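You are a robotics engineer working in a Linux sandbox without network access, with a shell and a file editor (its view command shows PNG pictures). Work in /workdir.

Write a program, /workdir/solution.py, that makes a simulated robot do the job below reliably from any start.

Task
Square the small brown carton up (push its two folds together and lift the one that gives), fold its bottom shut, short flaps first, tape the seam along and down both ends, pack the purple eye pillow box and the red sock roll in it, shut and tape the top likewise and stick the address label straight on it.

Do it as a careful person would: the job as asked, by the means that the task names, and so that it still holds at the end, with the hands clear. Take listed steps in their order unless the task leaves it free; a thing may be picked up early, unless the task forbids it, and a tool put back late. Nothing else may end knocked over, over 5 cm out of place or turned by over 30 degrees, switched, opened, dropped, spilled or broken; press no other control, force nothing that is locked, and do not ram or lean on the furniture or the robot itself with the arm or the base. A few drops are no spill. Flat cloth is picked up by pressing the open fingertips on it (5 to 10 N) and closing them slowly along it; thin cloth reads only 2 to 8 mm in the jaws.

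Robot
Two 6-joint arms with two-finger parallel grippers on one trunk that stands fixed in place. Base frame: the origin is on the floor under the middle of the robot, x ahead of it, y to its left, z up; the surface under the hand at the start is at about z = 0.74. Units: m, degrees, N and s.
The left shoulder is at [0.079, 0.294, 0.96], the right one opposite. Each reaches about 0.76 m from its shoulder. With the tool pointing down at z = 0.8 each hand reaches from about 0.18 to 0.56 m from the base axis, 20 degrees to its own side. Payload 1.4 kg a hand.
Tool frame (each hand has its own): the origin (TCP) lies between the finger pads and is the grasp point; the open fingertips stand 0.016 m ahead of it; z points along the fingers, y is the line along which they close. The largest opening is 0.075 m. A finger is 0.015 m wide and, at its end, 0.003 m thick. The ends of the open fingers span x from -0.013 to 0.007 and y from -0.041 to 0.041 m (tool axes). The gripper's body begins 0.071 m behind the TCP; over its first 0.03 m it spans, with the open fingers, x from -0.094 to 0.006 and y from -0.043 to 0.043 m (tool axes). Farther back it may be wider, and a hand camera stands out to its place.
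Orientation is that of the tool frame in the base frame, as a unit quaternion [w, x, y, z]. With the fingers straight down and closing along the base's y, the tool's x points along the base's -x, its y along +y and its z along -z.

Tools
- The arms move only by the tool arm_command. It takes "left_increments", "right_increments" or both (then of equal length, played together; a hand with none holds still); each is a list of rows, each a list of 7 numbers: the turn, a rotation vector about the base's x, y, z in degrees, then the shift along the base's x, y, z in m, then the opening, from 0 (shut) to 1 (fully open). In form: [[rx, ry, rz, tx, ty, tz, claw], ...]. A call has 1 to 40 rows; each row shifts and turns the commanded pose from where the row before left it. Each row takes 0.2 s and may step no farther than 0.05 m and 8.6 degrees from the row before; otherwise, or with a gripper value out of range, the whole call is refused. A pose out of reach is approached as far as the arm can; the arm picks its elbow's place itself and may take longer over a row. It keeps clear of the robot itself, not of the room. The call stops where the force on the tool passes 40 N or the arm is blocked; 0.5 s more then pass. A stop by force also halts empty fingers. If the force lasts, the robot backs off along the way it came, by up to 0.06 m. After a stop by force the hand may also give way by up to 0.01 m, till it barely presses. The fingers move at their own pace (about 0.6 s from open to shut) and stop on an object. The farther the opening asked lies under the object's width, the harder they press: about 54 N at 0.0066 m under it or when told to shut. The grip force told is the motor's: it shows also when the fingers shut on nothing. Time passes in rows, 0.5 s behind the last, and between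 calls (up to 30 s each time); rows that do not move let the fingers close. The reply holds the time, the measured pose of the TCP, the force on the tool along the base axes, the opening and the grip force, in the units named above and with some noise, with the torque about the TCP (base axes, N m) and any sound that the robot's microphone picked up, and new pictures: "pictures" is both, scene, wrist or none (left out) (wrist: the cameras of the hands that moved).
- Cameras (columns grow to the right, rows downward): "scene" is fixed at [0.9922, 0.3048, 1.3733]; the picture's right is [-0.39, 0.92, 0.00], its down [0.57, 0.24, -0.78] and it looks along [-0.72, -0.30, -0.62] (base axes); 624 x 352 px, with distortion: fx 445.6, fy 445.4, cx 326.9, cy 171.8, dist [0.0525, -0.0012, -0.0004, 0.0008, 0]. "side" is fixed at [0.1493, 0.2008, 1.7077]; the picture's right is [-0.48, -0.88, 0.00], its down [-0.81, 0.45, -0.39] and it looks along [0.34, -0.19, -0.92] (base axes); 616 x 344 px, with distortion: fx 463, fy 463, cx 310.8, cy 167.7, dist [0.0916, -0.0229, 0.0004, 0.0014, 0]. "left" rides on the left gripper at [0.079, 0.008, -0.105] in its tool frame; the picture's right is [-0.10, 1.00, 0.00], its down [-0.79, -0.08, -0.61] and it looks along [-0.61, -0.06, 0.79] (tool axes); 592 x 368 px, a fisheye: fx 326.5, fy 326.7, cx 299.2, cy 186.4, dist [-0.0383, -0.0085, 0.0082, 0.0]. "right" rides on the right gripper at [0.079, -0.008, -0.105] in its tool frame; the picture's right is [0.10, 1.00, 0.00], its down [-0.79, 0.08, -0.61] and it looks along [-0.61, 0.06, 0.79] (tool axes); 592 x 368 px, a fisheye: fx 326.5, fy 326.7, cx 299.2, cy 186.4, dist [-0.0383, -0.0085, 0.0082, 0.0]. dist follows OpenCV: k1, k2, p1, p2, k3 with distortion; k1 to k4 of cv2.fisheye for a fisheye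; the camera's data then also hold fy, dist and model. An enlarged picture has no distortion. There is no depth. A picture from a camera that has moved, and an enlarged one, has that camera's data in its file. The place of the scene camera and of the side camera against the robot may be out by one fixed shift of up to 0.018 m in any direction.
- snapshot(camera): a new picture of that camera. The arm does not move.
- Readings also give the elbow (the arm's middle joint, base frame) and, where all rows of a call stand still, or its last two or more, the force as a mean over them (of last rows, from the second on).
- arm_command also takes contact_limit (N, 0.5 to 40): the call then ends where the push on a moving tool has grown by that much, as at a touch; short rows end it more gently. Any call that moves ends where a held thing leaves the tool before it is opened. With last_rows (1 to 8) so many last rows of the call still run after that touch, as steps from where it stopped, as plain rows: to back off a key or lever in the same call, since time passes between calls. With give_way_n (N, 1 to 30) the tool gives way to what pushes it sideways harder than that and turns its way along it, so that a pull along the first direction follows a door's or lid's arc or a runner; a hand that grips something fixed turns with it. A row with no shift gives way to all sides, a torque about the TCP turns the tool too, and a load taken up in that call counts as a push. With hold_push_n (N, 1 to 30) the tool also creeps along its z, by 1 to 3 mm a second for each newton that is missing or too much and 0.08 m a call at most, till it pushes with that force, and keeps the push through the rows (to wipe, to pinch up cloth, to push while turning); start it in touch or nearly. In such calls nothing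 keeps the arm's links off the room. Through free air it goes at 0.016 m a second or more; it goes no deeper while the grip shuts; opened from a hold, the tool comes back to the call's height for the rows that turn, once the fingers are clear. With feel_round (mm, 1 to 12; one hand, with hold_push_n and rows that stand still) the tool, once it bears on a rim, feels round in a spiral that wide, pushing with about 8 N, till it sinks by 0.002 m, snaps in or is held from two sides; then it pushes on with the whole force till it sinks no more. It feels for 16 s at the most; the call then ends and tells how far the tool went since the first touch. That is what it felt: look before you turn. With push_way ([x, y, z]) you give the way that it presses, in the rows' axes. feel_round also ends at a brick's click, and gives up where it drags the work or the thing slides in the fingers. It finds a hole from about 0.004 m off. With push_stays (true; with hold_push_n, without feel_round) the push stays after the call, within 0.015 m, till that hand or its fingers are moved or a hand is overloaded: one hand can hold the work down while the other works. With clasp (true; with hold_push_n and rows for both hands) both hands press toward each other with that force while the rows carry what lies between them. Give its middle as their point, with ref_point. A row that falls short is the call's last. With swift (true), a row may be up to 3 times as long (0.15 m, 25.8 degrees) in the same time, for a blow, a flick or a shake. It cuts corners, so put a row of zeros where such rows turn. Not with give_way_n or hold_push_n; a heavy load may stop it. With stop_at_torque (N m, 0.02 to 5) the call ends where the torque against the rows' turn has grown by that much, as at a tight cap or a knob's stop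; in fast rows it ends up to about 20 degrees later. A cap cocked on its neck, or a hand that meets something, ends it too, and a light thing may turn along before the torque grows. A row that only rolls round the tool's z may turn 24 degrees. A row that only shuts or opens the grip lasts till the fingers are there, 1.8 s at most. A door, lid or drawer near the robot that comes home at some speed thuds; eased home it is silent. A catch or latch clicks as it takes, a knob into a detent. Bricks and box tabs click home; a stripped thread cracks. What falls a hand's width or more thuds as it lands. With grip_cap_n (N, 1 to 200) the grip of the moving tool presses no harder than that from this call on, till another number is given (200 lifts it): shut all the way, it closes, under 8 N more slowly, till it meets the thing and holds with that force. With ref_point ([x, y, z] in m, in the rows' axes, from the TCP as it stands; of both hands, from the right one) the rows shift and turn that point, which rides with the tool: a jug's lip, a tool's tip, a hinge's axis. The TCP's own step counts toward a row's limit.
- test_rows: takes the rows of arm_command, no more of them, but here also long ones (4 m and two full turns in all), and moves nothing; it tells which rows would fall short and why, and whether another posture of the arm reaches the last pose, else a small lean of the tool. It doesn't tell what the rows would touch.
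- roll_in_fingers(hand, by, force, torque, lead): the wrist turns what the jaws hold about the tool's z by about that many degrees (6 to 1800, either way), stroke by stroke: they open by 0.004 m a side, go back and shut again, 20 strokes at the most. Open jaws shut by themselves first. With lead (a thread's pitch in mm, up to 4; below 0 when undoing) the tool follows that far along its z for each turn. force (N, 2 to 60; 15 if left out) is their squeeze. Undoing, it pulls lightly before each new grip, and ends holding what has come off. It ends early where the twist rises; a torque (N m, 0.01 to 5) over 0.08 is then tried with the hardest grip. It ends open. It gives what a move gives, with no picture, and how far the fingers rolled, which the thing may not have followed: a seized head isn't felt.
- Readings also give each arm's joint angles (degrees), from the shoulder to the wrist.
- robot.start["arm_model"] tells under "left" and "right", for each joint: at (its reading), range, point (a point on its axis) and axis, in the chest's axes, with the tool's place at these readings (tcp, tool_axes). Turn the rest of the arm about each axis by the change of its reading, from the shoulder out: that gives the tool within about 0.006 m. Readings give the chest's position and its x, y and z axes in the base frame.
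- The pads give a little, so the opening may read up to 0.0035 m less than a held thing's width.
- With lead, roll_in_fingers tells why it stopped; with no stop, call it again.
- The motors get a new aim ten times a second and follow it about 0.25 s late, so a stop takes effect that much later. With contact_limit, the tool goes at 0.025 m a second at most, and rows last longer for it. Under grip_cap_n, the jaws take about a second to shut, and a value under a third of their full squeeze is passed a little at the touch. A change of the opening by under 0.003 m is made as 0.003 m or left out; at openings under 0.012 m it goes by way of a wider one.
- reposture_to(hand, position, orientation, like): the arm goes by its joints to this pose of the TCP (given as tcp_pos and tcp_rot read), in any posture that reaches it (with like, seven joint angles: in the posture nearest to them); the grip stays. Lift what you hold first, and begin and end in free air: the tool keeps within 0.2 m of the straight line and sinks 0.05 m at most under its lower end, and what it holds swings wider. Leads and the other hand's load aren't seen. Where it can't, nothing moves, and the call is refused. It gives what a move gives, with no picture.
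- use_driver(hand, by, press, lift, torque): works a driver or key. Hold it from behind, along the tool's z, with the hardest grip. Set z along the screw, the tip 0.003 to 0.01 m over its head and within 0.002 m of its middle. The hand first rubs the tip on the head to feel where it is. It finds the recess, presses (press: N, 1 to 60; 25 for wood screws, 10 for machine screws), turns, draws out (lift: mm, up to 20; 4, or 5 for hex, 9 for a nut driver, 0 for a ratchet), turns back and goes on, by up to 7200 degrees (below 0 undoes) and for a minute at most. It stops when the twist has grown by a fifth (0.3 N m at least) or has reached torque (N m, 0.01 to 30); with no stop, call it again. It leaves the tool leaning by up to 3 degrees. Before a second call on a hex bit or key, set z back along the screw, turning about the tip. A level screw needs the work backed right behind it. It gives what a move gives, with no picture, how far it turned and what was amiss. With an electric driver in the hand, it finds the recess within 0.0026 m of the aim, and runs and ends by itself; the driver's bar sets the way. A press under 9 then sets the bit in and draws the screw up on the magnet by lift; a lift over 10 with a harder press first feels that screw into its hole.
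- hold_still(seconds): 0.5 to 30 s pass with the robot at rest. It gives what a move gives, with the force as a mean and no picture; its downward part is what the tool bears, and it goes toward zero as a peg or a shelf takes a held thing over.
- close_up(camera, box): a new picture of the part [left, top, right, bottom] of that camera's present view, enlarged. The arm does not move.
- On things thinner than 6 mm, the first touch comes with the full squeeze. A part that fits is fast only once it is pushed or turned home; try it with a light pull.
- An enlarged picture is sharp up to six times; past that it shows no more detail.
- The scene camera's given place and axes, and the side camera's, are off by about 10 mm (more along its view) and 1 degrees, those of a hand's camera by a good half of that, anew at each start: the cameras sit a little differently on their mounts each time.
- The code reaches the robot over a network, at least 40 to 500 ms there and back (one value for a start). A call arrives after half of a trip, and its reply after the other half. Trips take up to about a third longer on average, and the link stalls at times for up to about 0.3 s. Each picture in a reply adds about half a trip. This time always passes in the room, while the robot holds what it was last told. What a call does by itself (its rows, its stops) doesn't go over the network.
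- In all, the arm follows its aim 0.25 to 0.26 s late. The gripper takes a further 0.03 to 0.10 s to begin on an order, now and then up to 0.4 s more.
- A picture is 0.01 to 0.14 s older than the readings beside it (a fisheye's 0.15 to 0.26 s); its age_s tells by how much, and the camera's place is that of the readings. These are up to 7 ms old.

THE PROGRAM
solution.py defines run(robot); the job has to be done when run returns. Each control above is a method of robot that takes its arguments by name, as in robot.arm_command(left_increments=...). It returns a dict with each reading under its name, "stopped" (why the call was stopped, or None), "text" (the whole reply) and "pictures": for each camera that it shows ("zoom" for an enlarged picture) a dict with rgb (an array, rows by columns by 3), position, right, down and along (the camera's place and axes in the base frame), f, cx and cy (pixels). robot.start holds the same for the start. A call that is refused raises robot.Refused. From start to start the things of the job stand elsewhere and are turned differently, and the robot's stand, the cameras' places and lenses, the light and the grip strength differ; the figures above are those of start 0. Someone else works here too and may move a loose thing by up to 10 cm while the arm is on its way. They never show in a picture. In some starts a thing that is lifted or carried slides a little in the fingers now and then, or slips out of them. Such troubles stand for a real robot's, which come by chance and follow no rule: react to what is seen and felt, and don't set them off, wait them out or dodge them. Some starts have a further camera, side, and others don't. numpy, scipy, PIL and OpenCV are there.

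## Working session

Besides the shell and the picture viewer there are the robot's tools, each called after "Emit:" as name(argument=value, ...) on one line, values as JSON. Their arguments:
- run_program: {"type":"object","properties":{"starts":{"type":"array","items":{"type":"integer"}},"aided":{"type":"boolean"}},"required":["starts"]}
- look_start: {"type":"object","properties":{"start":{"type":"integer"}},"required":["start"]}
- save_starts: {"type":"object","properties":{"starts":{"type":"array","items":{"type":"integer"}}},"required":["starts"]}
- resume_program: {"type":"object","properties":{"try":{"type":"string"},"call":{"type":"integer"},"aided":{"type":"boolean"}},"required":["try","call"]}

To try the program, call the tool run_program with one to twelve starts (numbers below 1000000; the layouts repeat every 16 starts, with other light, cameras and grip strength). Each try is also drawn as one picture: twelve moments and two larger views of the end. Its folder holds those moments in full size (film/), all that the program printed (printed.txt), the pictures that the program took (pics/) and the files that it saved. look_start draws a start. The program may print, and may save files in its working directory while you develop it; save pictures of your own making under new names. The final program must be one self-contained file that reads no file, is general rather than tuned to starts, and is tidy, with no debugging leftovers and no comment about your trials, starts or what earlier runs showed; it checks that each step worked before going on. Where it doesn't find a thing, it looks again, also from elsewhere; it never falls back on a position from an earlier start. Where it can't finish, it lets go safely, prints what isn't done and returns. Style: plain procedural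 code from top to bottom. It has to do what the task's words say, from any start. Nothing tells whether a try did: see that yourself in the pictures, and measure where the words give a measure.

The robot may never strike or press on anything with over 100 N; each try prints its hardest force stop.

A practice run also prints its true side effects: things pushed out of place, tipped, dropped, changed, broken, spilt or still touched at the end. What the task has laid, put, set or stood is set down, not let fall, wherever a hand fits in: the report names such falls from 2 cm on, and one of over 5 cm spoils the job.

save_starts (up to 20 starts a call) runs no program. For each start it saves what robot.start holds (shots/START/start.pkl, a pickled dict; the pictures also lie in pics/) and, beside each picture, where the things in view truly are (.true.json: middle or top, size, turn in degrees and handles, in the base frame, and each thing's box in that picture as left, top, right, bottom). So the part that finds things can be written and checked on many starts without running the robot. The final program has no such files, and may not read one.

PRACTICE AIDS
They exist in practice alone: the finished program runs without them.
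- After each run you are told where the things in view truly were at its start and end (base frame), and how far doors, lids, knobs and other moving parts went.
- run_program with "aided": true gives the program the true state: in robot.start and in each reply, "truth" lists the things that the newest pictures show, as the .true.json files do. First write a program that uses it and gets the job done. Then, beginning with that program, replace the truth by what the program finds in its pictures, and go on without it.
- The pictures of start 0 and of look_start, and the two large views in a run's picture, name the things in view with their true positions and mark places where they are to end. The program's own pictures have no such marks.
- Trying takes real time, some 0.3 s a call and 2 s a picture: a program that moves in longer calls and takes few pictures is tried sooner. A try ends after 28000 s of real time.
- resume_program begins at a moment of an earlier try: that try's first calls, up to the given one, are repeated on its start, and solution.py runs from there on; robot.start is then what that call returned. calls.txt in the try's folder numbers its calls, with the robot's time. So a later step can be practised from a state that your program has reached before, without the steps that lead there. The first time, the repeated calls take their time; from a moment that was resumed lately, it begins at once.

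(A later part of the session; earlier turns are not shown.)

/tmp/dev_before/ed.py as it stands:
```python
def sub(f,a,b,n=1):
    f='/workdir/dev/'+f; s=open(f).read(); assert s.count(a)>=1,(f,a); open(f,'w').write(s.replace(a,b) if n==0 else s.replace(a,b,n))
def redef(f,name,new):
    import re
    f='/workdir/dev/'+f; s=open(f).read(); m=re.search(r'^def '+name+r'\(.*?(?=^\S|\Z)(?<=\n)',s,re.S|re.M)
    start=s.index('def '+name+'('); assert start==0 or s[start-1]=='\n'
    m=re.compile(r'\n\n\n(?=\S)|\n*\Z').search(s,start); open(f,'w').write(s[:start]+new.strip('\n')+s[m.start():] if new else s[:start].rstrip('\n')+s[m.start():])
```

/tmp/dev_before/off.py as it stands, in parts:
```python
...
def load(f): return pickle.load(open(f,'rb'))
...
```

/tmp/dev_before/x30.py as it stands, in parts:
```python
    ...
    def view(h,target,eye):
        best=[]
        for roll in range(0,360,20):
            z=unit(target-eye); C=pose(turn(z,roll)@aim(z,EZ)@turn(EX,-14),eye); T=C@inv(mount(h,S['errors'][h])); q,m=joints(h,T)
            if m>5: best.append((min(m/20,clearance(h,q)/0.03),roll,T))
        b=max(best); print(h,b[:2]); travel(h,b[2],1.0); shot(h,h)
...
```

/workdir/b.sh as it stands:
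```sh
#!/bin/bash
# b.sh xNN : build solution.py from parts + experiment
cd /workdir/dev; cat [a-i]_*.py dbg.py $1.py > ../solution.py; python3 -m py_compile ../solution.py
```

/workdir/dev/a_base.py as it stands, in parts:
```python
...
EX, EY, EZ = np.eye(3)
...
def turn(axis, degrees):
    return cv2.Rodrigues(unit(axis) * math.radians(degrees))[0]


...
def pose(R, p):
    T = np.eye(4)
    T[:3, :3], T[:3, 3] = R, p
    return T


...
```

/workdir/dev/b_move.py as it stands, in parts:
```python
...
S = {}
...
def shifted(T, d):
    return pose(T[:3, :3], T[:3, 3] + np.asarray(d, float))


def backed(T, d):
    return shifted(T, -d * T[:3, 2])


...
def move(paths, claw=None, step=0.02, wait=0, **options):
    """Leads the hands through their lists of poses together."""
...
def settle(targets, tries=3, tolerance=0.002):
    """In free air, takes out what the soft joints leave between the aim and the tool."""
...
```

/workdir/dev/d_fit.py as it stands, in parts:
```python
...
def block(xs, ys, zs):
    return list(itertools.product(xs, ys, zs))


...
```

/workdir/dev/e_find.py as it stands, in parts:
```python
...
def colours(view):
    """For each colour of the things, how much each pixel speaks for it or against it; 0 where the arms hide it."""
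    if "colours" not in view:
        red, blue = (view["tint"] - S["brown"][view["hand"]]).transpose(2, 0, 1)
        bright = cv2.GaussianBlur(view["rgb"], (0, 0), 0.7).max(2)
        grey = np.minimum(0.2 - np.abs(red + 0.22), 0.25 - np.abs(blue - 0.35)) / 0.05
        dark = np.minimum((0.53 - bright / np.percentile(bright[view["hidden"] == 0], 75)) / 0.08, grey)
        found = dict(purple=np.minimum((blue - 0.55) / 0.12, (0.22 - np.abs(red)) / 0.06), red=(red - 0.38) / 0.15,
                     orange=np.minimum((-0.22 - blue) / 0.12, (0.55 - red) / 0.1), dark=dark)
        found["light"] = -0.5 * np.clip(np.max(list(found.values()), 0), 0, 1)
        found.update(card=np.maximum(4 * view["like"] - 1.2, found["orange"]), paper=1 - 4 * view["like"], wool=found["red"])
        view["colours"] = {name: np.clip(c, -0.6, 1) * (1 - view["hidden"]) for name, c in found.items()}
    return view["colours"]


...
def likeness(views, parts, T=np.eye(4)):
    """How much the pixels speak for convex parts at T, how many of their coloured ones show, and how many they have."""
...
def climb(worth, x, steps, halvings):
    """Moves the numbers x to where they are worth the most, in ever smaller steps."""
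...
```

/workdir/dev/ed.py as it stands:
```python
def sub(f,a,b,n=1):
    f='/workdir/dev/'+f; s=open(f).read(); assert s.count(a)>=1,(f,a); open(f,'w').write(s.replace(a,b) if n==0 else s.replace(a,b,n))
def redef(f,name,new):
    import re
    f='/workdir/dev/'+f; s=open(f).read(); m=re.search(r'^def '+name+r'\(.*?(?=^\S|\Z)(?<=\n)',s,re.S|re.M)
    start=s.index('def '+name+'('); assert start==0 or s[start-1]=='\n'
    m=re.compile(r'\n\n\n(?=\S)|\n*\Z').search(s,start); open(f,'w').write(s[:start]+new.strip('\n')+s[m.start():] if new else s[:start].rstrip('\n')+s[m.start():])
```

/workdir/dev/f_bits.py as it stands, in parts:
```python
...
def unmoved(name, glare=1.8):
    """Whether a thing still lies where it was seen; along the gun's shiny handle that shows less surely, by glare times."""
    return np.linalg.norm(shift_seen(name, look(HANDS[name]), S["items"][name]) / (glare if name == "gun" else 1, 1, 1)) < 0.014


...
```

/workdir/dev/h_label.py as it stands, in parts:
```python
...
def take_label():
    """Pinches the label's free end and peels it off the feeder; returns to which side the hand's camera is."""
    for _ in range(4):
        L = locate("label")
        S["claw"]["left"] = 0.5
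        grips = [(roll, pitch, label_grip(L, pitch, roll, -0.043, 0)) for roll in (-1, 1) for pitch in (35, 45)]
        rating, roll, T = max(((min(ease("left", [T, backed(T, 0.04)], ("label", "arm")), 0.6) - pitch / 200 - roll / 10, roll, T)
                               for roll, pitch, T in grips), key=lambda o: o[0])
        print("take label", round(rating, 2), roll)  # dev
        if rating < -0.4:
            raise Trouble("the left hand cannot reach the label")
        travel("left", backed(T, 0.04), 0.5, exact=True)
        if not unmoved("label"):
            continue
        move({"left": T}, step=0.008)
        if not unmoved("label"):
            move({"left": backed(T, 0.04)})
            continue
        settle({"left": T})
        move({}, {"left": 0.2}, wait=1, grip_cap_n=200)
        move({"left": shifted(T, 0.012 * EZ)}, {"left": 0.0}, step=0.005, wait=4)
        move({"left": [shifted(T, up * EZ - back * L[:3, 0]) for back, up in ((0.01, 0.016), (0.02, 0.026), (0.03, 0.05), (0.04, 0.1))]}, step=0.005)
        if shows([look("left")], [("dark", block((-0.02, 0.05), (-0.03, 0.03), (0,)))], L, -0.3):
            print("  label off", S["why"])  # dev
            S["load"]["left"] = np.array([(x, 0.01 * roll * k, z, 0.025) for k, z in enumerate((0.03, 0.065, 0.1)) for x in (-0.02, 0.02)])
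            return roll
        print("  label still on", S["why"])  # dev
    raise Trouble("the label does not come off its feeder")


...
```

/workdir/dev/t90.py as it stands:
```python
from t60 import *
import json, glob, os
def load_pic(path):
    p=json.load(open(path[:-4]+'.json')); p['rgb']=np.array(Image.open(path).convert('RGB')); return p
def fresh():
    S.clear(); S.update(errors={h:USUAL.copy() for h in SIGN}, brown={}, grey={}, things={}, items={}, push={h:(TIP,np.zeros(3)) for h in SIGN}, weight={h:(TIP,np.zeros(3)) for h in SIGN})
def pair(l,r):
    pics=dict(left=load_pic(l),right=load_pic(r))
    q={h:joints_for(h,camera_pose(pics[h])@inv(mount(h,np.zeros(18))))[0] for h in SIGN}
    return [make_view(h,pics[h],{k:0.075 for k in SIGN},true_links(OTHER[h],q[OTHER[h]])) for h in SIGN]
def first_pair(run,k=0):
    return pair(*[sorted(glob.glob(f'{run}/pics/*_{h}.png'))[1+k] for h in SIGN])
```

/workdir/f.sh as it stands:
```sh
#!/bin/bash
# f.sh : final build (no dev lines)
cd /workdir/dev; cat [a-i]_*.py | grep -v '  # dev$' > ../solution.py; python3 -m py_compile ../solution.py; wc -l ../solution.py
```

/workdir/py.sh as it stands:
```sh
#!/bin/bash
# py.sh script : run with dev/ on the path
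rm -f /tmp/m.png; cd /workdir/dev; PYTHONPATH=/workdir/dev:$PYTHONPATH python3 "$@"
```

```bash
cd /workdir/dev && python3 - <<'EOF'
from ed import *
sub('e_find.py','''paper=1 - 4 * view["like"], wool''','''paper=np.minimum(1 - 4 * view["like"], -found["orange"] / 0.6), wool''')
sub('h_label.py','''        move({"left": T}, step=0.008)
        if not unmoved("label"):
            move({"left": backed(T, 0.04)})
            continue
        settle({"left": T})
''','''        level = shifted(T, -0.02 * L[:3, 0])
        move({"left": level}, step=0.008)
        settle({"left": level})
        move({"left": T}, step=0.008)
        say("  at label", "left")  # dev
        if not unmoved("label"):
            move({"left": [level, backed(T, 0.04)]})
            continue
        settle({"left": T})
''')
sub('h_label.py','''    """Pinches the label's free end and peels it off the feeder; returns to which side the hand's camera is."""''',
'''    """Pinches the label's free end and peels it off the feeder; returns to which side the hand's camera is.

    The last of the way in is level, so that the lower finger passes under the label's edge.
    """''')
EOF
grep -n '"paper"' *.py | grep -v '^t[0-9]' | grep -v '^x[0-9]'; grep -n "found.update" -A2 e_find.py; cat x50.py; cd ..; cat s.sh; cat dev/lint.py | head -30
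```

```text
h_label.py:108:    paper = [("paper", block((-0.057, 0.057), (-0.038, 0.038), (0,)))]
38:        found.update(card=np.maximum(4 * view["like"] - 1.2, found["orange"]), paper=np.minimum(1 - 4 * view["like"], -found["orange"] / 0.6), wool=found["red"])
39-        view["colours"] = {name: np.clip(c, -0.6, 1) * (1 - view["hidden"]) for name, c in found.items()}
40-    return view["colours"]
TAGS='ready clear stood shut1 tape1 turned box sock shut2 tape2 label back'.split()
RUN=None; LAST='back'; STOP=7; FROM=None
_run,_begin=run,begin
def staged(tag,step):
    def f():
        stage(tag,step)
        if tag in ('tape1','tape2','label','sock'):
            Image.fromarray(np.hstack([v['pic']['rgb'] for v in S['views']]+([S['far']] if 'tape' in tag else []))).save(f'z_{tag}.png')
    return f
def begin(robot):
    if RUN:
        load_state(robot,RUN+'/'+STATE); S['n0']=N0; S['nt']=0; S.setdefault('home',S['items']['gun'])
        if STATE.startswith('trouble'): let_go()
    else: _begin(Seen(robot))
@guarded
def run(robot):
    first=TAGS.index(FROM) if FROM else TAGS.index(dict(long='shut1').get(STATE,STATE))+1 if RUN else 0
    STEPS[:]=[(what,staged(tag,step)) for tag,(what,step) in list(zip(TAGS,STEPS))[first:TAGS.index(LAST)+1]]
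    _run(robot)
#!/bin/bash
# s.sh NNN : one-line summaries + troubles of that run
cd /workdir; for d in runs/$1_start*; do echo "## ${d#runs/} L$((${d##*start} % 16)) $(grep '^== [a-z0-9]* t ' $d/log.txt | tail -1 | cut -d' ' -f2-4)"; grep -E "RETRY|Not done|CRASH|  ! " $d/log.txt | grep -v "heard: snap$" | cut -c1-${W:-150} | head -${N:-8}; done
import ast,builtins,collections,re
src=open('/workdir/solution.py').read(); t=ast.parse(src)
names=collections.Counter(n.id for n in ast.walk(t) if isinstance(n,ast.Name) and isinstance(n.ctx,ast.Load))
top=[]
for n in t.body:
    if isinstance(n,(ast.FunctionDef,ast.ClassDef)): top.append(n.name)
    elif isinstance(n,ast.Assign): top+=[x.id for tg in n.targets for x in ast.walk(tg) if isinstance(x,ast.Name)]
    elif isinstance(n,(ast.Import,ast.ImportFrom)): top+=[(a.asname or a.name) for a in n.names]
print('unused',[x for x in top if not names[x]],'dup',[k for k,v in collections.Counter(top).items() if v>1])
bound=set(top)|set(dir(builtins))|{n.id for n in ast.walk(t) if isinstance(n,ast.Name) and isinstance(n.ctx,ast.Store)}|{n.arg for n in ast.walk(t) if isinstance(n,ast.arg)}|{n.name for n in ast.walk(t) if isinstance(n,(ast.FunctionDef,ast.ExceptHandler))}
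print('undefined',[x for x in names if x not in bound])
calls=collections.defaultdict(list)
for n in ast.walk(t):
    if isinstance(n,ast.Call) and isinstance(n.func,ast.Name): calls[n.func.id].append(n)
for f in ast.walk(t):
    if isinstance(f,ast.FunctionDef):
        a=[x.arg for x in f.args.args]; loads={n.id for n in ast.walk(f) if isinstance(n,ast.Name) and isinstance(n.ctx,ast.Load)}
        for i in range(len(a)-len(f.args.defaults),len(a)):
            if not any(len(c.args)>i or any(isinstance(x,ast.Starred) for x in c.args) or any(k.arg in (a[i],None) for k in c.keywords) for c in calls[f.name]): print('default never given',f.name,a[i])
        un={n.id for n in ast.walk(f) if isinstance(n,ast.Name) and isinstance(n.ctx,ast.Store)}|set(a)
        if un-loads-{'_'}: print('unused local',f.name,un-loads-{'_'})
keys=collections.Counter(re.findall(r'S(?:\[|\.get\(|\.setdefault\()"([a-z ]+)"',src)); print({k:v for k,v in keys.items() if v<3})
print([l.strip()[:80] for l in src.split('\n') if 'print(' in l or 'open(' in l or '  # ' in l]); print('longest',max(map(len,src.split('\n'))),sum(len(l)>150 for l in src.split('\n')))
```

```bash
cd /workdir/dev && python3 - <<'EOF'
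from ed import *
sub('e_find.py','''        found.update(card=np.maximum(4 * view["like"] - 1.2, found["orange"]), paper=np.minimum(1 - 4 * view["like"], -found["orange"] / 0.6), wool=found["red"])
''','''        found.update(card=np.maximum(4 * view["like"] - 1.2, found["orange"]), wool=found["red"],
                     paper=np.minimum(1 - 4 * view["like"], -found["orange"] / 0.6))
''')
EOF
cd ..; cat > /tmp/lab3.py <<'EOF'
from t90 import *
rows=pickle.load(open('/tmp/lab.pkl','rb')); fresh()
paper=[("paper", block((-0.057, 0.057), (-0.038, 0.038), (0,)))]
out=[]
for run,views,D,m,brown in rows:
    S['brown']=brown
    for v in views: v.pop('colours',None)
    _,x=climb(lambda x: likeness(views,paper,D@pose(turn(EZ,x[2]),(x[0],x[1],0)))[0],np.zeros(3),(0.008,0.008,6),4)
    E=D@pose(turn(EZ,x[2]),(x[0],x[1],0)); a=likeness(views,paper,E)
    b=likeness(views,paper,D@pose(np.eye(3),(0,0.064*np.sign(1),0))); c=likeness(views,paper,D@pose(np.eye(3),(0,-0.075,0)))
    out.append((a[0]/a[1],a[1]/a[2],x[2],x[1]*1000,min(b[0]/b[1],c[0]/c[1])))
out=np.array(out); print(np.sort(out[:,0]).round(2)); print(out[:,1].min(), np.abs(out[:,2]).max()); print(np.sort(out[:,3])); print(np.sort(out[:,4]).round(2))
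EOF
./py.sh /tmp/lab3.py; grep -h -A1 'label seen' runs/1[23]*/log.txt | grep '^label (' | sed 's/label (array(\[//; s/\]).*//' | awk -F, '{printf "%d ", $2}'
```

```text
[0.76 0.82 0.85 0.85 0.86 0.86 0.86 0.86 0.88 0.89 0.89 0.89 0.89 0.9  0.9  0.9  0.91 0.92 0.92 0.92 0.92 0.92 0.92 0.92 0.92 0.93 0.93 0.93 0.93 0.93 0.93 0.94 0.94 0.94 0.94 0.94 0.95 0.95 0.95
 0.95 0.95 0.95 0.95 0.96 0.97]
0.9889836531627576 3.0
[-7. -6. -6. -6. -6. -6. -5. -5. -5. -4. -4. -4. -4. -4. -4. -4. -4. -4. -4. -3. -3. -2. -2. -2. -2. -2. -2. -1. -1. -1.  0.  0.  0.  1.  1.  2.  2.  2.  2.  2.  2.  2.  3.  4.  6.]
[-0.47 -0.45 -0.45 -0.44 -0.44 -0.44 -0.43 -0.43 -0.42 -0.42 -0.41 -0.41 -0.4  -0.4  -0.39 -0.39 -0.39 -0.39 -0.38 -0.37 -0.37 -0.37 -0.36 -0.36 -0.35 -0.35 -0.35 -0.33 -0.33 -0.32 -0.32 -0.32 -0.31
 -0.31 -0.3  -0.29 -0.28 -0.28 -0.28 -0.28 -0.27 -0.26 -0.25 -0.25 -0.25]
-6 0 -3 -4 6 -2 6 -1 -1 -3 1 -2 -1 -1 6 -4 3 0 -3 1 -2 4 3 1 -3 0 1 3 2 -2 -3 2 -4 -1 -2 -2 4 5 -2 5 1 4 -1 -3 3 
```

```bash
cd /workdir && ./b.sh x50; echo STOP=9 >> solution.py
```

```text
(no output)
```

Emit:
run_program(starts=[199,183,1034,184,188,179], aided=true)

```text
start 199: the program ran to its end; ended at 780 s after 424 calls; force stops 0; side effects: none; picture: runs/132_start199/film.png
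truly, at the start (base frame, m): purple eye pillow box middle [0.538, 0.474, 0.758], turned 68.0 degrees; small brown carton inside top [0.507, 0.189, 0.818], turned -109.0 degrees; red sock roll middle [0.504, -0.164, 0.76], turned -109.0 degrees; address label middle [0.683, 0.474, 0.815], turned -86.0 degrees; small brown carton right bottom flap middle [0.408, 0.028, 0.744], turned to -0.0 degrees (shut 90.0, open 0.0); small brown carton back bottom flap middle [0.416, 0.062, 0.751], turned to 0.0 degrees (shut 90.0, open 0.0); small brown carton left bottom flap middle [0.48, 0.236, 0.748], turned to 0.0 degrees (shut 90.0, open 0.0); small brown carton right wall middle [0.488, 0.0, 0.744], turned to 2.0 degrees (shut 90.0, open 0.0); small brown carton back wall middle [0.499, 0.033, 0.751], turned to 178.0 degrees (shut 90.0, open 0.0); small brown carton front bottom flap middle [0.465, 0.204, 0.742], turned to 0.0 degrees (shut 90.0, open 0.0); small brown carton left wall middle [0.56, 0.208, 0.748], turned to 2.0 degrees (shut 90.0, open 0.0); small brown carton right top flap middle [0.568, -0.028, 0.744], turned to -0.0 degrees (shut 90.0, open 0.0); small brown carton back top flap middle [0.583, 0.004, 0.751], turned to 0.0 degrees (shut 90.0, open 0.0); small brown carton left top flap middle [0.641, 0.18, 0.748], turned to 0.0 degrees (shut 90.0, open 0.0); small brown carton front top flap middle [0.633, 0.145, 0.742], turned to 0.0 degrees (shut 90.0, open 0.0)
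truly, at the end (base frame, m): small brown carton middle [0.415, -0.178, 0.866], turned -43.0 degrees; purple eye pillow box middle [0.538, 0.474, 0.758], turned 68.0 degrees; small brown carton inside top [0.467, -0.122, 0.911], turned -43.0 degrees; red sock roll middle [0.384, -0.346, 0.76], turned -166.0 degrees; address label middle [0.683, 0.474, 0.815], turned -86.0 degrees; small brown carton front bottom flap middle [0.436, -0.156, 0.94], turned to 53.1 degrees (shut 90.0, open 0.0); small brown carton front top flap middle [0.416, -0.178, 0.778], turned to 1.1 degrees (shut 90.0, open 0.0); small brown carton right bottom flap middle [0.525, -0.173, 0.913], turned to 90.0 degrees (shut 90.0, open 0.0); small brown carton left bottom flap middle [0.415, -0.075, 0.913], turned to 89.7 degrees (shut 90.0, open 0.0); small brown carton right wall middle [0.552, -0.2, 0.866], turned to 87.4 degrees (shut 90.0, open 0.0); small brown carton left wall middle [0.388, -0.048, 0.866], turned to 87.4 degrees (shut 90.0, open 0.0); small brown carton back bottom flap middle [0.504, -0.092, 0.942], turned to 50.3 degrees (shut 90.0, open 0.0); small brown carton right top flap middle [0.552, -0.2, 0.782], turned to -0.0 degrees (shut 90.0, open 0.0); red tape gun middle [0.586, -0.335, 0.769], turned 6.0 degrees; small brown carton left top flap middle [0.388, -0.049, 0.782], turned to 1.3 degrees (shut 90.0, open 0.0); small brown carton back wall middle [0.524, -0.07, 0.866], turned to 92.6 degrees (shut 90.0, open 0.0)
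truly, parts that move: small brown carton right bottom flap turns from 90 (shut) to 0 (open) degrees: -0 at the start, -0 to 151.5 on the way, 90 at the end; small brown carton back bottom flap turns from 90 (shut) to 0 (open) degrees: 0 at the start, -0.9 to 90.3 on the way, 50.3 at the end; small brown carton left bottom flap turns from 90 (shut) to 0 (open) degrees: 0 at the start, 0 to 152.1 on the way, 89.7 at the end; small brown carton right wall turns from 90 (shut) to 0 (open) degrees: 2 at the start, 2 to 135 on the way, 87.4 at the end; small brown carton back wall turns from 90 (shut) to 0 (open) degrees: 178 at the start, 45 to 178 on the way, 92.6 at the end; small brown carton front bottom flap turns from 90 (shut) to 0 (open) degrees: 0 at the start, -1.3 to 90.3 on the way, 53.1 at the end; small brown carton left wall turns from 90 (shut) to 0 (open) degrees: 2 at the start, 2 to 135 on the way, 87.4 at the end; small brown carton right top flap turns from 90 (shut) to 0 (open) degrees: -0 at the start, -0 to -0 on the way, -0 at the end

start 183: the program ran to its end; ended at 1375 s after 802 calls; force stops 0; side effects: none; picture: runs/132_start183/film.png
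truly, at the start (base frame, m): purple eye pillow box middle [0.538, 0.474, 0.758], turned 68.0 degrees; small brown carton inside top [0.507, 0.189, 0.818], turned -109.0 degrees; red sock roll middle [0.504, -0.164, 0.76], turned -109.0 degrees; address label middle [0.683, 0.474, 0.815], turned -86.0 degrees; small brown carton back bottom flap middle [0.416, 0.062, 0.751], turned to 0.0 degrees (shut 90.0, open 0.0); small brown carton right wall middle [0.488, 0.0, 0.744], turned to 2.0 degrees (shut 90.0, open 0.0); small brown carton back wall middle [0.499, 0.033, 0.751], turned to 178.0 degrees (shut 90.0, open 0.0); small brown carton left bottom flap middle [0.48, 0.236, 0.748], turned to 0.0 degrees (shut 90.0, open 0.0); small brown carton front bottom flap middle [0.465, 0.204, 0.742], turned to 0.0 degrees (shut 90.0, open 0.0); small brown carton back top flap middle [0.583, 0.004, 0.751], turned to 0.0 degrees (shut 90.0, open 0.0); small brown carton left wall middle [0.56, 0.208, 0.748], turned to 2.0 degrees (shut 90.0, open 0.0); small brown carton left top flap middle [0.641, 0.18, 0.748], turned to 0.0 degrees (shut 90.0, open 0.0); small brown carton front top flap middle [0.633, 0.145, 0.742], turned to 0.0 degrees (shut 90.0, open 0.0)
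truly, at the end (base frame, m): small brown carton middle [0.516, -0.074, 0.792], turned -46.0 degrees; address label middle [0.442, -0.154, 0.845], turned -135.0 degrees; small brown carton back wall middle [0.41, -0.185, 0.792], turned to 92.5 degrees (shut 90.0, open 0.0); small brown carton back top flap middle [0.437, -0.159, 0.843], turned to 90.2 degrees (shut 90.0, open 0.0); small brown carton right top flap middle [0.513, -0.184, 0.839], turned to 89.9 degrees (shut 90.0, open 0.0); small brown carton back bottom flap middle [0.437, -0.159, 0.742], turned to 90.0 degrees (shut 90.0, open 0.0); small brown carton left top flap middle [0.413, -0.075, 0.839], turned to 89.9 degrees (shut 90.0, open 0.0); small brown carton right wall middle [0.54, -0.211, 0.792], turned to 87.5 degrees (shut 90.0, open 0.0); small brown carton front top flap middle [0.489, -0.101, 0.843], turned to 90.2 degrees (shut 90.0, open 0.0); small brown carton left wall middle [0.386, -0.049, 0.792], turned to 87.5 degrees (shut 90.0, open 0.0); red tape gun middle [0.588, -0.334, 0.769], turned 5.0 degrees
truly, parts that move: small brown carton back bottom flap turns from 90 (shut) to 0 (open) degrees: 0 at the start, -1 to 90.3 on the way, 90 at the end; small brown carton right wall turns from 90 (shut) to 0 (open) degrees: 2 at the start, 2 to 135 on the way, 87.5 at the end; small brown carton back wall turns from 90 (shut) to 0 (open) degrees: 178 at the start, 45 to 178 on the way, 92.5 at the end; small brown carton left bottom flap turns from 90 (shut) to 0 (open) degrees: 0 at the start, 0 to 151.3 on the way, 89.7 at the end; small brown carton front bottom flap turns from 90 (shut) to 0 (open) degrees: 0 at the start, -1.1 to 90.3 on the way, 90 at the end; small brown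 carton back top flap turns from 90 (shut) to 0 (open) degrees: 0 at the start, -1.1 to 90.3 on the way, 90.2 at the end; small brown carton left wall turns from 90 (shut) to 0 (open) degrees: 2 at the start, 2 to 135 on the way, 87.5 at the end; small brown carton left top flap turns from 90 (shut) to 0 (open) degrees: 0 at the start, 0 to 152.6 on the way, 89.9 at the end

start 1034: the program ran to its end; ended at 1456 s after 881 calls; force stops 0; side effects: none; picture: runs/132_start1034/film.png
truly, at the start (base frame, m): small brown carton middle [0.404, 0.049, 0.742], turned -76.0 degrees; purple eye pillow box middle [0.333, 0.251, 0.758], turned 46.0 degrees; small brown carton inside top [0.361, 0.038, 0.818], turned -76.0 degrees; red sock roll middle [0.473, -0.276, 0.76], turned -69.0 degrees; address label middle [0.453, 0.282, 0.815], turned -86.0 degrees; small brown carton left wall middle [0.396, 0.083, 0.748], turned to 2.0 degrees (shut 90.0, open 0.0); small brown carton left bottom flap middle [0.313, 0.063, 0.748], turned to 0.0 degrees (shut 90.0, open 0.0); label feeder middle [0.479, 0.283, 0.777], turned -86.0 degrees; small brown carton back bottom flap middle [0.353, -0.118, 0.751], turned to 0.0 degrees (shut 90.0, open 0.0); small brown carton left top flap middle [0.478, 0.103, 0.748], turned to 0.0 degrees (shut 90.0, open 0.0); small brown carton front bottom flap middle [0.318, 0.028, 0.742], turned to 0.0 degrees (shut 90.0, open 0.0); small brown carton front top flap middle [0.49, 0.07, 0.742], turned to 0.0 degrees (shut 90.0, open 0.0); small brown carton back wall middle [0.44, -0.097, 0.751], turned to 178.0 degrees (shut 90.0, open 0.0); small brown carton back top flap middle [0.526, -0.076, 0.751], turned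 to 0.0 degrees (shut 90.0, open 0.0); carton leaflet middle [0.743, 0.002, 0.873], turned -94.0 degrees
truly, at the end (base frame, m): small brown carton middle [0.478, -0.09, 0.792], turned -50.0 degrees; address label middle [0.401, -0.166, 0.845], turned -139.0 degrees; small brown carton back wall middle [0.364, -0.193, 0.792], turned to 92.5 degrees (shut 90.0, open 0.0); small brown carton back top flap middle [0.393, -0.168, 0.843], turned to 90.3 degrees (shut 90.0, open 0.0); small brown carton right top flap middle [0.467, -0.199, 0.839], turned to 90.0 degrees (shut 90.0, open 0.0); label feeder middle [0.478, 0.283, 0.777], turned -86.0 degrees; small brown carton right wall middle [0.492, -0.228, 0.792], turned to 87.5 degrees (shut 90.0, open 0.0); small brown carton back bottom flap middle [0.393, -0.168, 0.742], turned to 90.0 degrees (shut 90.0, open 0.0); small brown carton left top flap middle [0.375, -0.084, 0.839], turned to 90.1 degrees (shut 90.0, open 0.0); small brown carton front top flap middle [0.449, -0.114, 0.843], turned to 90.2 degrees (shut 90.0, open 0.0); red tape gun middle [0.535, -0.415, 0.769], turned 3.0 degrees; small brown carton left wall middle [0.35, -0.055, 0.792], turned to 87.5 degrees (shut 90.0, open 0.0)
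truly, parts that move: small brown carton left wall turns from 90 (shut) to 0 (open) degrees: 2 at the start, 2 to 135 on the way, 87.5 at the end; small brown carton left bottom flap turns from 90 (shut) to 0 (open) degrees: 0 at the start, 0 to 152.8 on the way, 89.7 at the end; small brown carton back bottom flap turns from 90 (shut) to 0 (open) degrees: 0 at the start, -1.4 to 90.3 on the way, 90 at the end; small brown carton left top flap turns from 90 (shut) to 0 (open) degrees: 0 at the start, 0 to 153.8 on the way, 90.1 at the end; small brown carton front bottom flap turns from 90 (shut) to 0 (open) degrees: 0 at the start, 0 to 90.3 on the way, 90 at the end; small brown carton front top flap turns from 90 (shut) to 0 (open) degrees: 0 at the start, -0.7 to 90.3 on the way, 90.2 at the end; small brown carton back wall turns from 90 (shut) to 0 (open) degrees: 178 at the start, 45 to 178 on the way, 92.5 at the end; small brown carton back top flap turns from 90 (shut) to 0 (open) degrees: 0 at the start, -5.8 to 90.3 on the way, 90.3 at the end

start 184: the program ran to its end; ended at 1209 s after 793 calls; force stops 0; side effects: none; picture: runs/132_start184/film.png
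truly, at the start (base frame, m): small brown carton middle [0.418, 0.062, 0.742], turned -82.0 degrees; purple eye pillow box middle [0.33, 0.273, 0.758], turned -22.0 degrees; small brown carton inside top [0.374, 0.056, 0.818], turned -82.0 degrees; red sock roll middle [0.334, -0.27, 0.76], turned 105.0 degrees; address label middle [0.482, 0.315, 0.815], turned -78.0 degrees; small brown carton back bottom flap middle [0.351, -0.099, 0.751], turned to 0.0 degrees (shut 90.0, open 0.0); small brown carton left bottom flap middle [0.329, 0.085, 0.748], turned to 0.0 degrees (shut 90.0, open 0.0); small brown carton front bottom flap middle [0.33, 0.05, 0.742], turned to 0.0 degrees (shut 90.0, open 0.0); small brown carton left wall middle [0.413, 0.097, 0.748], turned to 2.0 degrees (shut 90.0, open 0.0); small brown carton back wall middle [0.439, -0.086, 0.751], turned to 178.0 degrees (shut 90.0, open 0.0); label feeder middle [0.508, 0.321, 0.777], turned -78.0 degrees; small brown carton left top flap middle [0.497, 0.109, 0.748], turned to 0.0 degrees (shut 90.0, open 0.0); small brown carton front top flap middle [0.506, 0.075, 0.742], turned to 0.0 degrees (shut 90.0, open 0.0); small brown carton back top flap middle [0.527, -0.073, 0.751], turned to 0.0 degrees (shut 90.0, open 0.0); red tape gun middle [0.435, -0.424, 0.769], turned 6.0 degrees
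truly, at the end (base frame, m): small brown carton middle [0.476, -0.084, 0.792], turned -44.0 degrees; address label middle [0.411, -0.166, 0.846], turned -133.0 degrees; small brown carton back wall middle [0.375, -0.199, 0.792], turned to 92.5 degrees (shut 90.0, open 0.0); red tape gun middle [0.433, -0.422, 0.769], turned 5.0 degrees; small brown carton back top flap middle [0.401, -0.172, 0.843], turned to 90.2 degrees (shut 90.0, open 0.0); small brown carton right top flap middle [0.478, -0.194, 0.839], turned to 89.9 degrees (shut 90.0, open 0.0); label feeder middle [0.508, 0.321, 0.777], turned -78.0 degrees; small brown carton left top flap middle [0.373, -0.09, 0.839], turned to 89.9 degrees (shut 90.0, open 0.0); small brown carton back bottom flap middle [0.401, -0.172, 0.742], turned to 90.0 degrees (shut 90.0, open 0.0); small brown carton right wall middle [0.506, -0.219, 0.792], turned to 87.5 degrees (shut 90.0, open 0.0); small brown carton front top flap middle [0.45, -0.112, 0.843], turned to 90.2 degrees (shut 90.0, open 0.0); small brown carton left wall middle [0.345, -0.065, 0.792], turned to 87.5 degrees (shut 90.0, open 0.0)
truly, parts that move: small brown carton back bottom flap turns from 90 (shut) to 0 (open) degrees: 0 at the start, -1.9 to 90.3 on the way, 90 at the end; small brown carton left bottom flap turns from 90 (shut) to 0 (open) degrees: 0 at the start, 0 to 155.3 on the way, 89.7 at the end; small brown carton front bottom flap turns from 90 (shut) to 0 (open) degrees: 0 at the start, 0 to 90.3 on the way, 90 at the end; small brown carton left wall turns from 90 (shut) to 0 (open) degrees: 2 at the start, 2 to 135 on the way, 87.5 at the end; small brown carton back wall turns from 90 (shut) to 0 (open) degrees: 178 at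 the start, 45 to 178 on the way, 92.5 at the end; small brown carton left top flap turns from 90 (shut) to 0 (open) degrees: 0 at the start, 0 to 150.7 on the way, 89.9 at the end; small brown carton front top flap turns from 90 (shut) to 0 (open) degrees: 0 at the start, -0.5 to 90.3 on the way, 90.2 at the end; small brown carton back top flap turns from 90 (shut) to 0 (open) degrees: 0 at the start, -2.4 to 90.3 on the way, 90.2 at the end

start 188: the program ran to its end; ended at 1409 s after 838 calls; force stops 0; side effects: none; picture: runs/132_start188/film.png
truly, at the start (base frame, m): small brown carton middle [0.474, 0.125, 0.742], turned -69.0 degrees; purple eye pillow box middle [0.522, 0.315, 0.758], turned 91.0 degrees; small brown carton inside top [0.432, 0.109, 0.818], turned -69.0 degrees; red sock roll middle [0.377, -0.159, 0.76], turned 64.0 degrees; address label middle [0.598, 0.485, 0.815], turned -102.0 degrees; small brown carton back bottom flap middle [0.444, -0.047, 0.751], turned to 0.0 degrees (shut 90.0, open 0.0); small brown carton front bottom flap middle [0.391, 0.094, 0.742], turned to 0.0 degrees (shut 90.0, open 0.0); small brown carton left bottom flap middle [0.382, 0.128, 0.748], turned to 0.0 degrees (shut 90.0, open 0.0); small brown carton back wall middle [0.527, -0.015, 0.751], turned to 178.0 degrees (shut 90.0, open 0.0); small brown carton left wall middle [0.462, 0.158, 0.748], turned to 2.0 degrees (shut 90.0, open 0.0); small brown carton back top flap middle [0.61, 0.016, 0.751], turned to 0.0 degrees (shut 90.0, open 0.0); red tape gun middle [0.503, -0.293, 0.769], turned 1.0 degrees; small brown carton front top flap middle [0.557, 0.156, 0.742], turned to 0.0 degrees (shut 90.0, open 0.0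); small brown carton left top flap middle [0.541, 0.188, 0.748], turned to 0.0 degrees (shut 90.0, open 0.0); label feeder middle [0.623, 0.48, 0.777], turned -102.0 degrees
truly, at the end (base frame, m): small brown carton middle [0.481, 0.061, 0.792], turned -49.0 degrees; small brown carton inside top [0.423, 0.011, 0.748], turned -49.0 degrees; address label middle [0.403, -0.017, 0.846], turned -138.0 degrees; red tape gun middle [0.501, -0.292, 0.769], turned 0.0 degrees; small brown carton left wall middle [0.352, 0.093, 0.792], turned to 87.5 degrees (shut 90.0, open 0.0); small brown carton left top flap middle [0.378, 0.066, 0.839], turned to 89.9 degrees (shut 90.0, open 0.0); small brown carton back wall middle [0.369, -0.044, 0.792], turned to 92.5 degrees (shut 90.0, open 0.0); small brown carton back top flap middle [0.398, -0.019, 0.843], turned to 90.2 degrees (shut 90.0, open 0.0); small brown carton right top flap middle [0.472, -0.048, 0.839], turned to 89.9 degrees (shut 90.0, open 0.0); small brown carton right wall middle [0.498, -0.076, 0.792], turned to 87.5 degrees (shut 90.0, open 0.0); small brown carton front top flap middle [0.452, 0.036, 0.843], turned to 90.2 degrees (shut 90.0, open 0.0); label feeder middle [0.623, 0.48, 0.777], turned -102.0 degrees
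truly, parts that move: small brown carton back bottom flap turns from 90 (shut) to 0 (open) degrees: 0 at the start, -2.1 to 90.3 on the way, 90 at the end; small brown carton front bottom flap turns from 90 (shut) to 0 (open) degrees: 0 at the start, -0.3 to 90.3 on the way, 90 at the end; small brown carton left bottom flap turns from 90 (shut) to 0 (open) degrees: 0 at the start, 0 to 150.4 on the way, 89.7 at the end; small brown carton back wall turns from 90 (shut) to 0 (open) degrees: 178 at the start, 45 to 178 on the way, 92.5 at the end; small brown carton left wall turns from 90 (shut) to 0 (open) degrees: 2 at the start, 2 to 135 on the way, 87.5 at the end; small brown carton back top flap turns from 90 (shut) to 0 (open) degrees: 0 at the start, -1 to 90.3 on the way, 90.2 at the end; small brown carton front top flap turns from 90 (shut) to 0 (open) degrees: 0 at the start, -0.8 to 90.3 on the way, 90.2 at the end; small brown carton left top flap turns from 90 (shut) to 0 (open) degrees: 0 at the start, 0 to 149.2 on the way, 89.9 at the end

start 179: the program ran to its end; ended at 1252 s after 824 calls; force stops 0; side effects: none; picture: runs/132_start179/film.png
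truly, at the start (base frame, m): purple eye pillow box middle [0.367, 0.347, 0.758], turned -47.0 degrees; small brown carton inside top [0.387, 0.155, 0.818], turned -114.0 degrees; red sock roll middle [0.464, -0.202, 0.76], turned -94.0 degrees; address label middle [0.542, 0.448, 0.815], turned -113.0 degrees; small brown carton right bottom flap middle [0.275, 0.002, 0.744], turned to -0.0 degrees (shut 90.0, open 0.0); small brown carton back bottom flap middle [0.285, 0.036, 0.751], turned to 0.0 degrees (shut 90.0, open 0.0); small brown carton back wall middle [0.367, 0.0, 0.751], turned to 178.0 degrees (shut 90.0, open 0.0); small brown carton back top flap middle [0.448, -0.036, 0.751], turned to 0.0 degrees (shut 90.0, open 0.0); small brown carton front bottom flap middle [0.346, 0.173, 0.742], turned to 0.0 degrees (shut 90.0, open 0.0); small brown carton left bottom flap middle [0.364, 0.203, 0.748], turned to 0.0 degrees (shut 90.0, open 0.0); small brown carton left wall middle [0.442, 0.169, 0.748], turned to 2.0 degrees (shut 90.0, open 0.0); small brown carton front top flap middle [0.509, 0.101, 0.742], turned to 0.0 degrees (shut 90.0, open 0.0); small brown carton left top flap middle [0.519, 0.134, 0.748], turned to 0.0 degrees (shut 90.0, open 0.0); label feeder middle [0.566, 0.438, 0.777], turned -113.0 degrees
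truly, at the end (base frame, m): small brown carton middle [0.475, -0.077, 0.792], turned -46.0 degrees; address label middle [0.396, -0.159, 0.845], turned -136.0 degrees; small brown carton back wall middle [0.368, -0.188, 0.792], turned to 92.5 degrees (shut 90.0, open 0.0); small brown carton back top flap middle [0.396, -0.162, 0.843], turned to 90.3 degrees (shut 90.0, open 0.0); small brown carton right top flap middle [0.472, -0.187, 0.839], turned to 89.9 degrees (shut 90.0, open 0.0); red tape gun middle [0.491, -0.374, 0.769], turned 5.0 degrees; small brown carton right wall middle [0.499, -0.213, 0.792], turned to 87.5 degrees (shut 90.0, open 0.0); small brown carton back bottom flap middle [0.396, -0.162, 0.742], turned to 90.0 degrees (shut 90.0, open 0.0); small brown carton left top flap middle [0.371, -0.079, 0.839], turned to 90.0 degrees (shut 90.0, open 0.0); label feeder middle [0.566, 0.438, 0.777], turned -113.0 degrees; small brown carton front top flap middle [0.447, -0.103, 0.843], turned to 90.2 degrees (shut 90.0, open 0.0); small brown carton left wall middle [0.344, -0.052, 0.792], turned to 87.5 degrees (shut 90.0, open 0.0)
truly, parts that move: small brown carton right bottom flap turns from 90 (shut) to 0 (open) degrees: -0 at the start, -0 to 152.9 on the way, 89.7 at the end; small brown carton back bottom flap turns from 90 (shut) to 0 (open) degrees: 0 at the start, -0.5 to 90.3 on the way, 90 at the end; small brown carton back wall turns from 90 (shut) to 0 (open) degrees: 178 at the start, 45 to 178 on the way, 92.5 at the end; small brown carton back top flap turns from 90 (shut) to 0 (open) degrees: 0 at the start, -1.2 to 90.3 on the way, 90.3 at the end; small brown carton front bottom flap turns from 90 (shut) to 0 (open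) degrees: 0 at the start, 0 to 90.3 on the way, 90 at the end; small brown carton left bottom flap turns from 90 (shut) to 0 (open) degrees: 0 at the start, 0 to 152 on the way, 89.7 at the end; small brown carton left wall turns from 90 (shut) to 0 (open) degrees: 2 at the start, 2 to 135 on the way, 87.5 at the end; small brown carton front top flap turns from 90 (shut) to 0 (open) degrees: 0 at the start, -1.8 to 90.3 on the way, 90.2 at the end
```

```bash
cd /workdir; ./s.sh 132; grep -h "at label" runs/132_start*/log.txt | cut -c1-170; echo; sed -n '/^== stood/,$p' runs/132_start199/log.txt | cut -c1-220 | tail -90
```

```text
## 132_start1034 L10 back t 1449
RETRY t 1086 call 647 the gun has slipped in the fingers ['tape_end', 'tape_seam', 'check_grip']
  ! 661 1109.7 right hand out of reach, approached as far as the arm can: row 1 (row 1: the arm can't take that pose from this posture; short by 0.0 m
  ! 766 1270.8 heard: rip, rip
## 132_start179 L3 back t 1246
  ! 52 102.0 stopped in row 5 (right hand): the held thing left the tool; the commanded pose is now the measured one
RETRY t 102 call 52 a move was stopped in row 5 (right hand): the held thing left the tool; the commanded pose is now the measured  ['clear_bench', 'c
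## 132_start183 L7 back t 1369
## 132_start184 L8 back t 1203
## 132_start188 L12 back t 1403
  ! 71 135.8 stopped in row 5 (right hand): the held thing left the tool; the commanded pose is now the measured one
RETRY t 136 call 71 a move was stopped in row 5 (right hand): the held thing left the tool; the commanded pose is now the measured  ['clear_bench', 'c
## 132_start199 L7 shut1 t 525
RETRY t 568 call 304 the hands cannot reach along the seam ['tape_end', 'tape_seam']
RETRY t 592 call 317 the hands cannot reach along the seam ['tape_end', 'tape_seam']
RETRY t 616 call 330 the hands cannot reach along the seam ['tape_end', 'tape_seam']
RETRY t 639 call 343 the hands cannot reach along the seam ['tape_end', 'tape_seam']
RETRY t 732 call 395 the hands cannot reach along the seam ['tape_end', 'tape_seam']
Not done, as the hands cannot reach along the seam: taping the bottom, turning the carton over, packing the box, packing the sock roll, folding the to
  at label l t 1351.1 p [0.3872 0.2846 0.8225] err [-4.7  1.3 -3.8] 0.7 F [-3.2, 0.2, 0.8] w 0.0381 m 18 
  at label l t 1158.2 p [0.479  0.4763 0.8267] err [0.3 0.2 2.5] 0.6 F [-3.2, -1.7, 1.6] w 0.0381 m 42 
  at label l t 1271.4 p [0.6339 0.4643 0.8251] err [-1.1 -1.   0.9] 0.5 F [-6.0, -1.7, 1.0] w 0.0381 m 43 
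  at label l t 1118.9 p [0.4369 0.2989 0.8279] err [-0.4 -1.7  1.6] 0.5 F [-3.5, -2.0, 0.5] w 0.0379 m 24 
  at label l t 1267.1 p [0.5562 0.4921 0.8251] err [-0.   0.8  0.9] 0.4 F [-4.3, -3.2, 1.5] w 0.0378 m 51 

== stood t 399 real 232 call 197
7 see t 407 mid [ 0.468 -0.124  0.867] hd 43.2 sk 87.0 sh 0.76 [ 0 -3  0  0] | off [ 0 -2  0] 0.4 sk 88 [0 0 0 0]
  rated 0.87
8 see t 464 mid [ 0.465 -0.122  0.867] hd 47.2 sk 87.5 sh 0.86 [-3 96  0 96] | off [-2 -1  0] 0.4 sk 87 [-1 97 -1 98]
  rated 1.0
9 see t 525 mid [ 0.478 -0.11   0.867] hd 45.8 sk 87.5 sh 0.81 [54 90 48 90] | off [-3 -2  0] 0.3 sk 87 [53 90 50 90]
== shut1 t 525 real 139 call 278
10 see t 534 mid [ 0.48  -0.108  0.867] hd 45.6 sk 87.5 sh 0.81 [54 90 48 90] | off [-1 -1  0] 0.1 sk 87 [53 90 50 90]
11 see t 568 mid [ 0.464 -0.14   0.867] hd 46.2 sk 87.5 sh 0.68 [54 90 48 90] | off [-3 -4  0] 0.2 sk 87 [53 90 50 90]
tape -1.38 -26 [ -1.377   0.933   1.033   0.77    0.04   50.     50.    330.      0.003   0.068]
RETRY t 568 call 304 the hands cannot reach along the seam ['tape_end', 'tape_seam']
== trouble1 304
12 see t 592 mid [ 0.462 -0.139  0.867] hd 46.4 sk 87.5 sh 0.62 [54 90 48 90] | off [-5 -3  0] 0.0 sk 87 [53 90 50 90]
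tape -1.15 -26 [ -1.148   0.934   1.032   0.77    0.04   50.     50.    300.     -0.003   0.053]
RETRY t 592 call 317 the hands cannot reach along the seam ['tape_end', 'tape_seam']
== trouble2 317
13 see t 616 mid [ 0.462 -0.139  0.867] hd 46.4 sk 87.5 sh 0.66 [54 90 48 90] | off [-5 -4  0] 0.0 sk 87 [53 90 50 90]
tape -1.24 -26 [ -1.238   0.934   1.032   0.77    0.04   50.     50.    300.     -0.003   0.053]
RETRY t 616 call 330 the hands cannot reach along the seam ['tape_end', 'tape_seam']
== trouble3 330
14 see t 639 mid [ 0.462 -0.139  0.867] hd 46.4 sk 87.5 sh 0.62 [54 90 48 90] | off [-5 -3  0] 0.0 sk 87 [53 90 50 90]
tape -1.16 -26 [ -1.157   0.934   1.032   0.77    0.04   50.     50.    300.     -0.003   0.053]
RETRY t 639 call 343 the hands cannot reach along the seam ['tape_end', 'tape_seam']
== trouble4 343
15 see t 661 mid [ 0.462 -0.139  0.867] hd 46.5 sk 87.5 sh 0.63 [54 90 48 90] | off [-5 -3  0] 0.1 sk 87 [53 90 50 90]
16 see t 696 mid [ 0.465 -0.133  0.867] hd 47.1 sk 87.5 sh 0.72 [54 90 48 90] | off [-5 -3  0] 0.1 sk 87 [53 90 50 90]
17 see t 732 mid [ 0.467 -0.132  0.867] hd 46.4 sk 87.5 sh 0.74 [54 90 48 90] | off [-4 -4  0] 0.2 sk 87 [53 90 50 90]
tape -1.57 -26 [ -1.567   0.935   1.034   0.77    0.04   50.     50.    330.      0.003   0.066]
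RETRY t 732 call 395 the hands cannot reach along the seam ['tape_end', 'tape_seam']
== trouble5 395
Not done, as the hands cannot reach along the seam: taping the bottom, turning the carton over, packing the box, packing the sock roll, folding the top shut, taping the top, sticking the label on, putting the gun back.
gun [ 0.458 -0.492] 50 0.72/1.00 off [ 0 -2  0] 1.2 tilt 0
home free 0.82
gun [ 0.459 -0.491] 48 0.71/1.00 off [ 1 -2  0] -0.3 tilt 0
   shift 6 gun [ 1. -2.] 0.85/0.81 [-1.  2.  0.]
   shift 7 gun [ 7. -2.] 0.83/0.82 [-1.  2.  0.]
took gun 1.03 0.0218 [0. 0. 0.]
gun [ 0.589 -0.34 ] 5 0.67/1.00 off [4 0 0] -0.4 tilt 0
```

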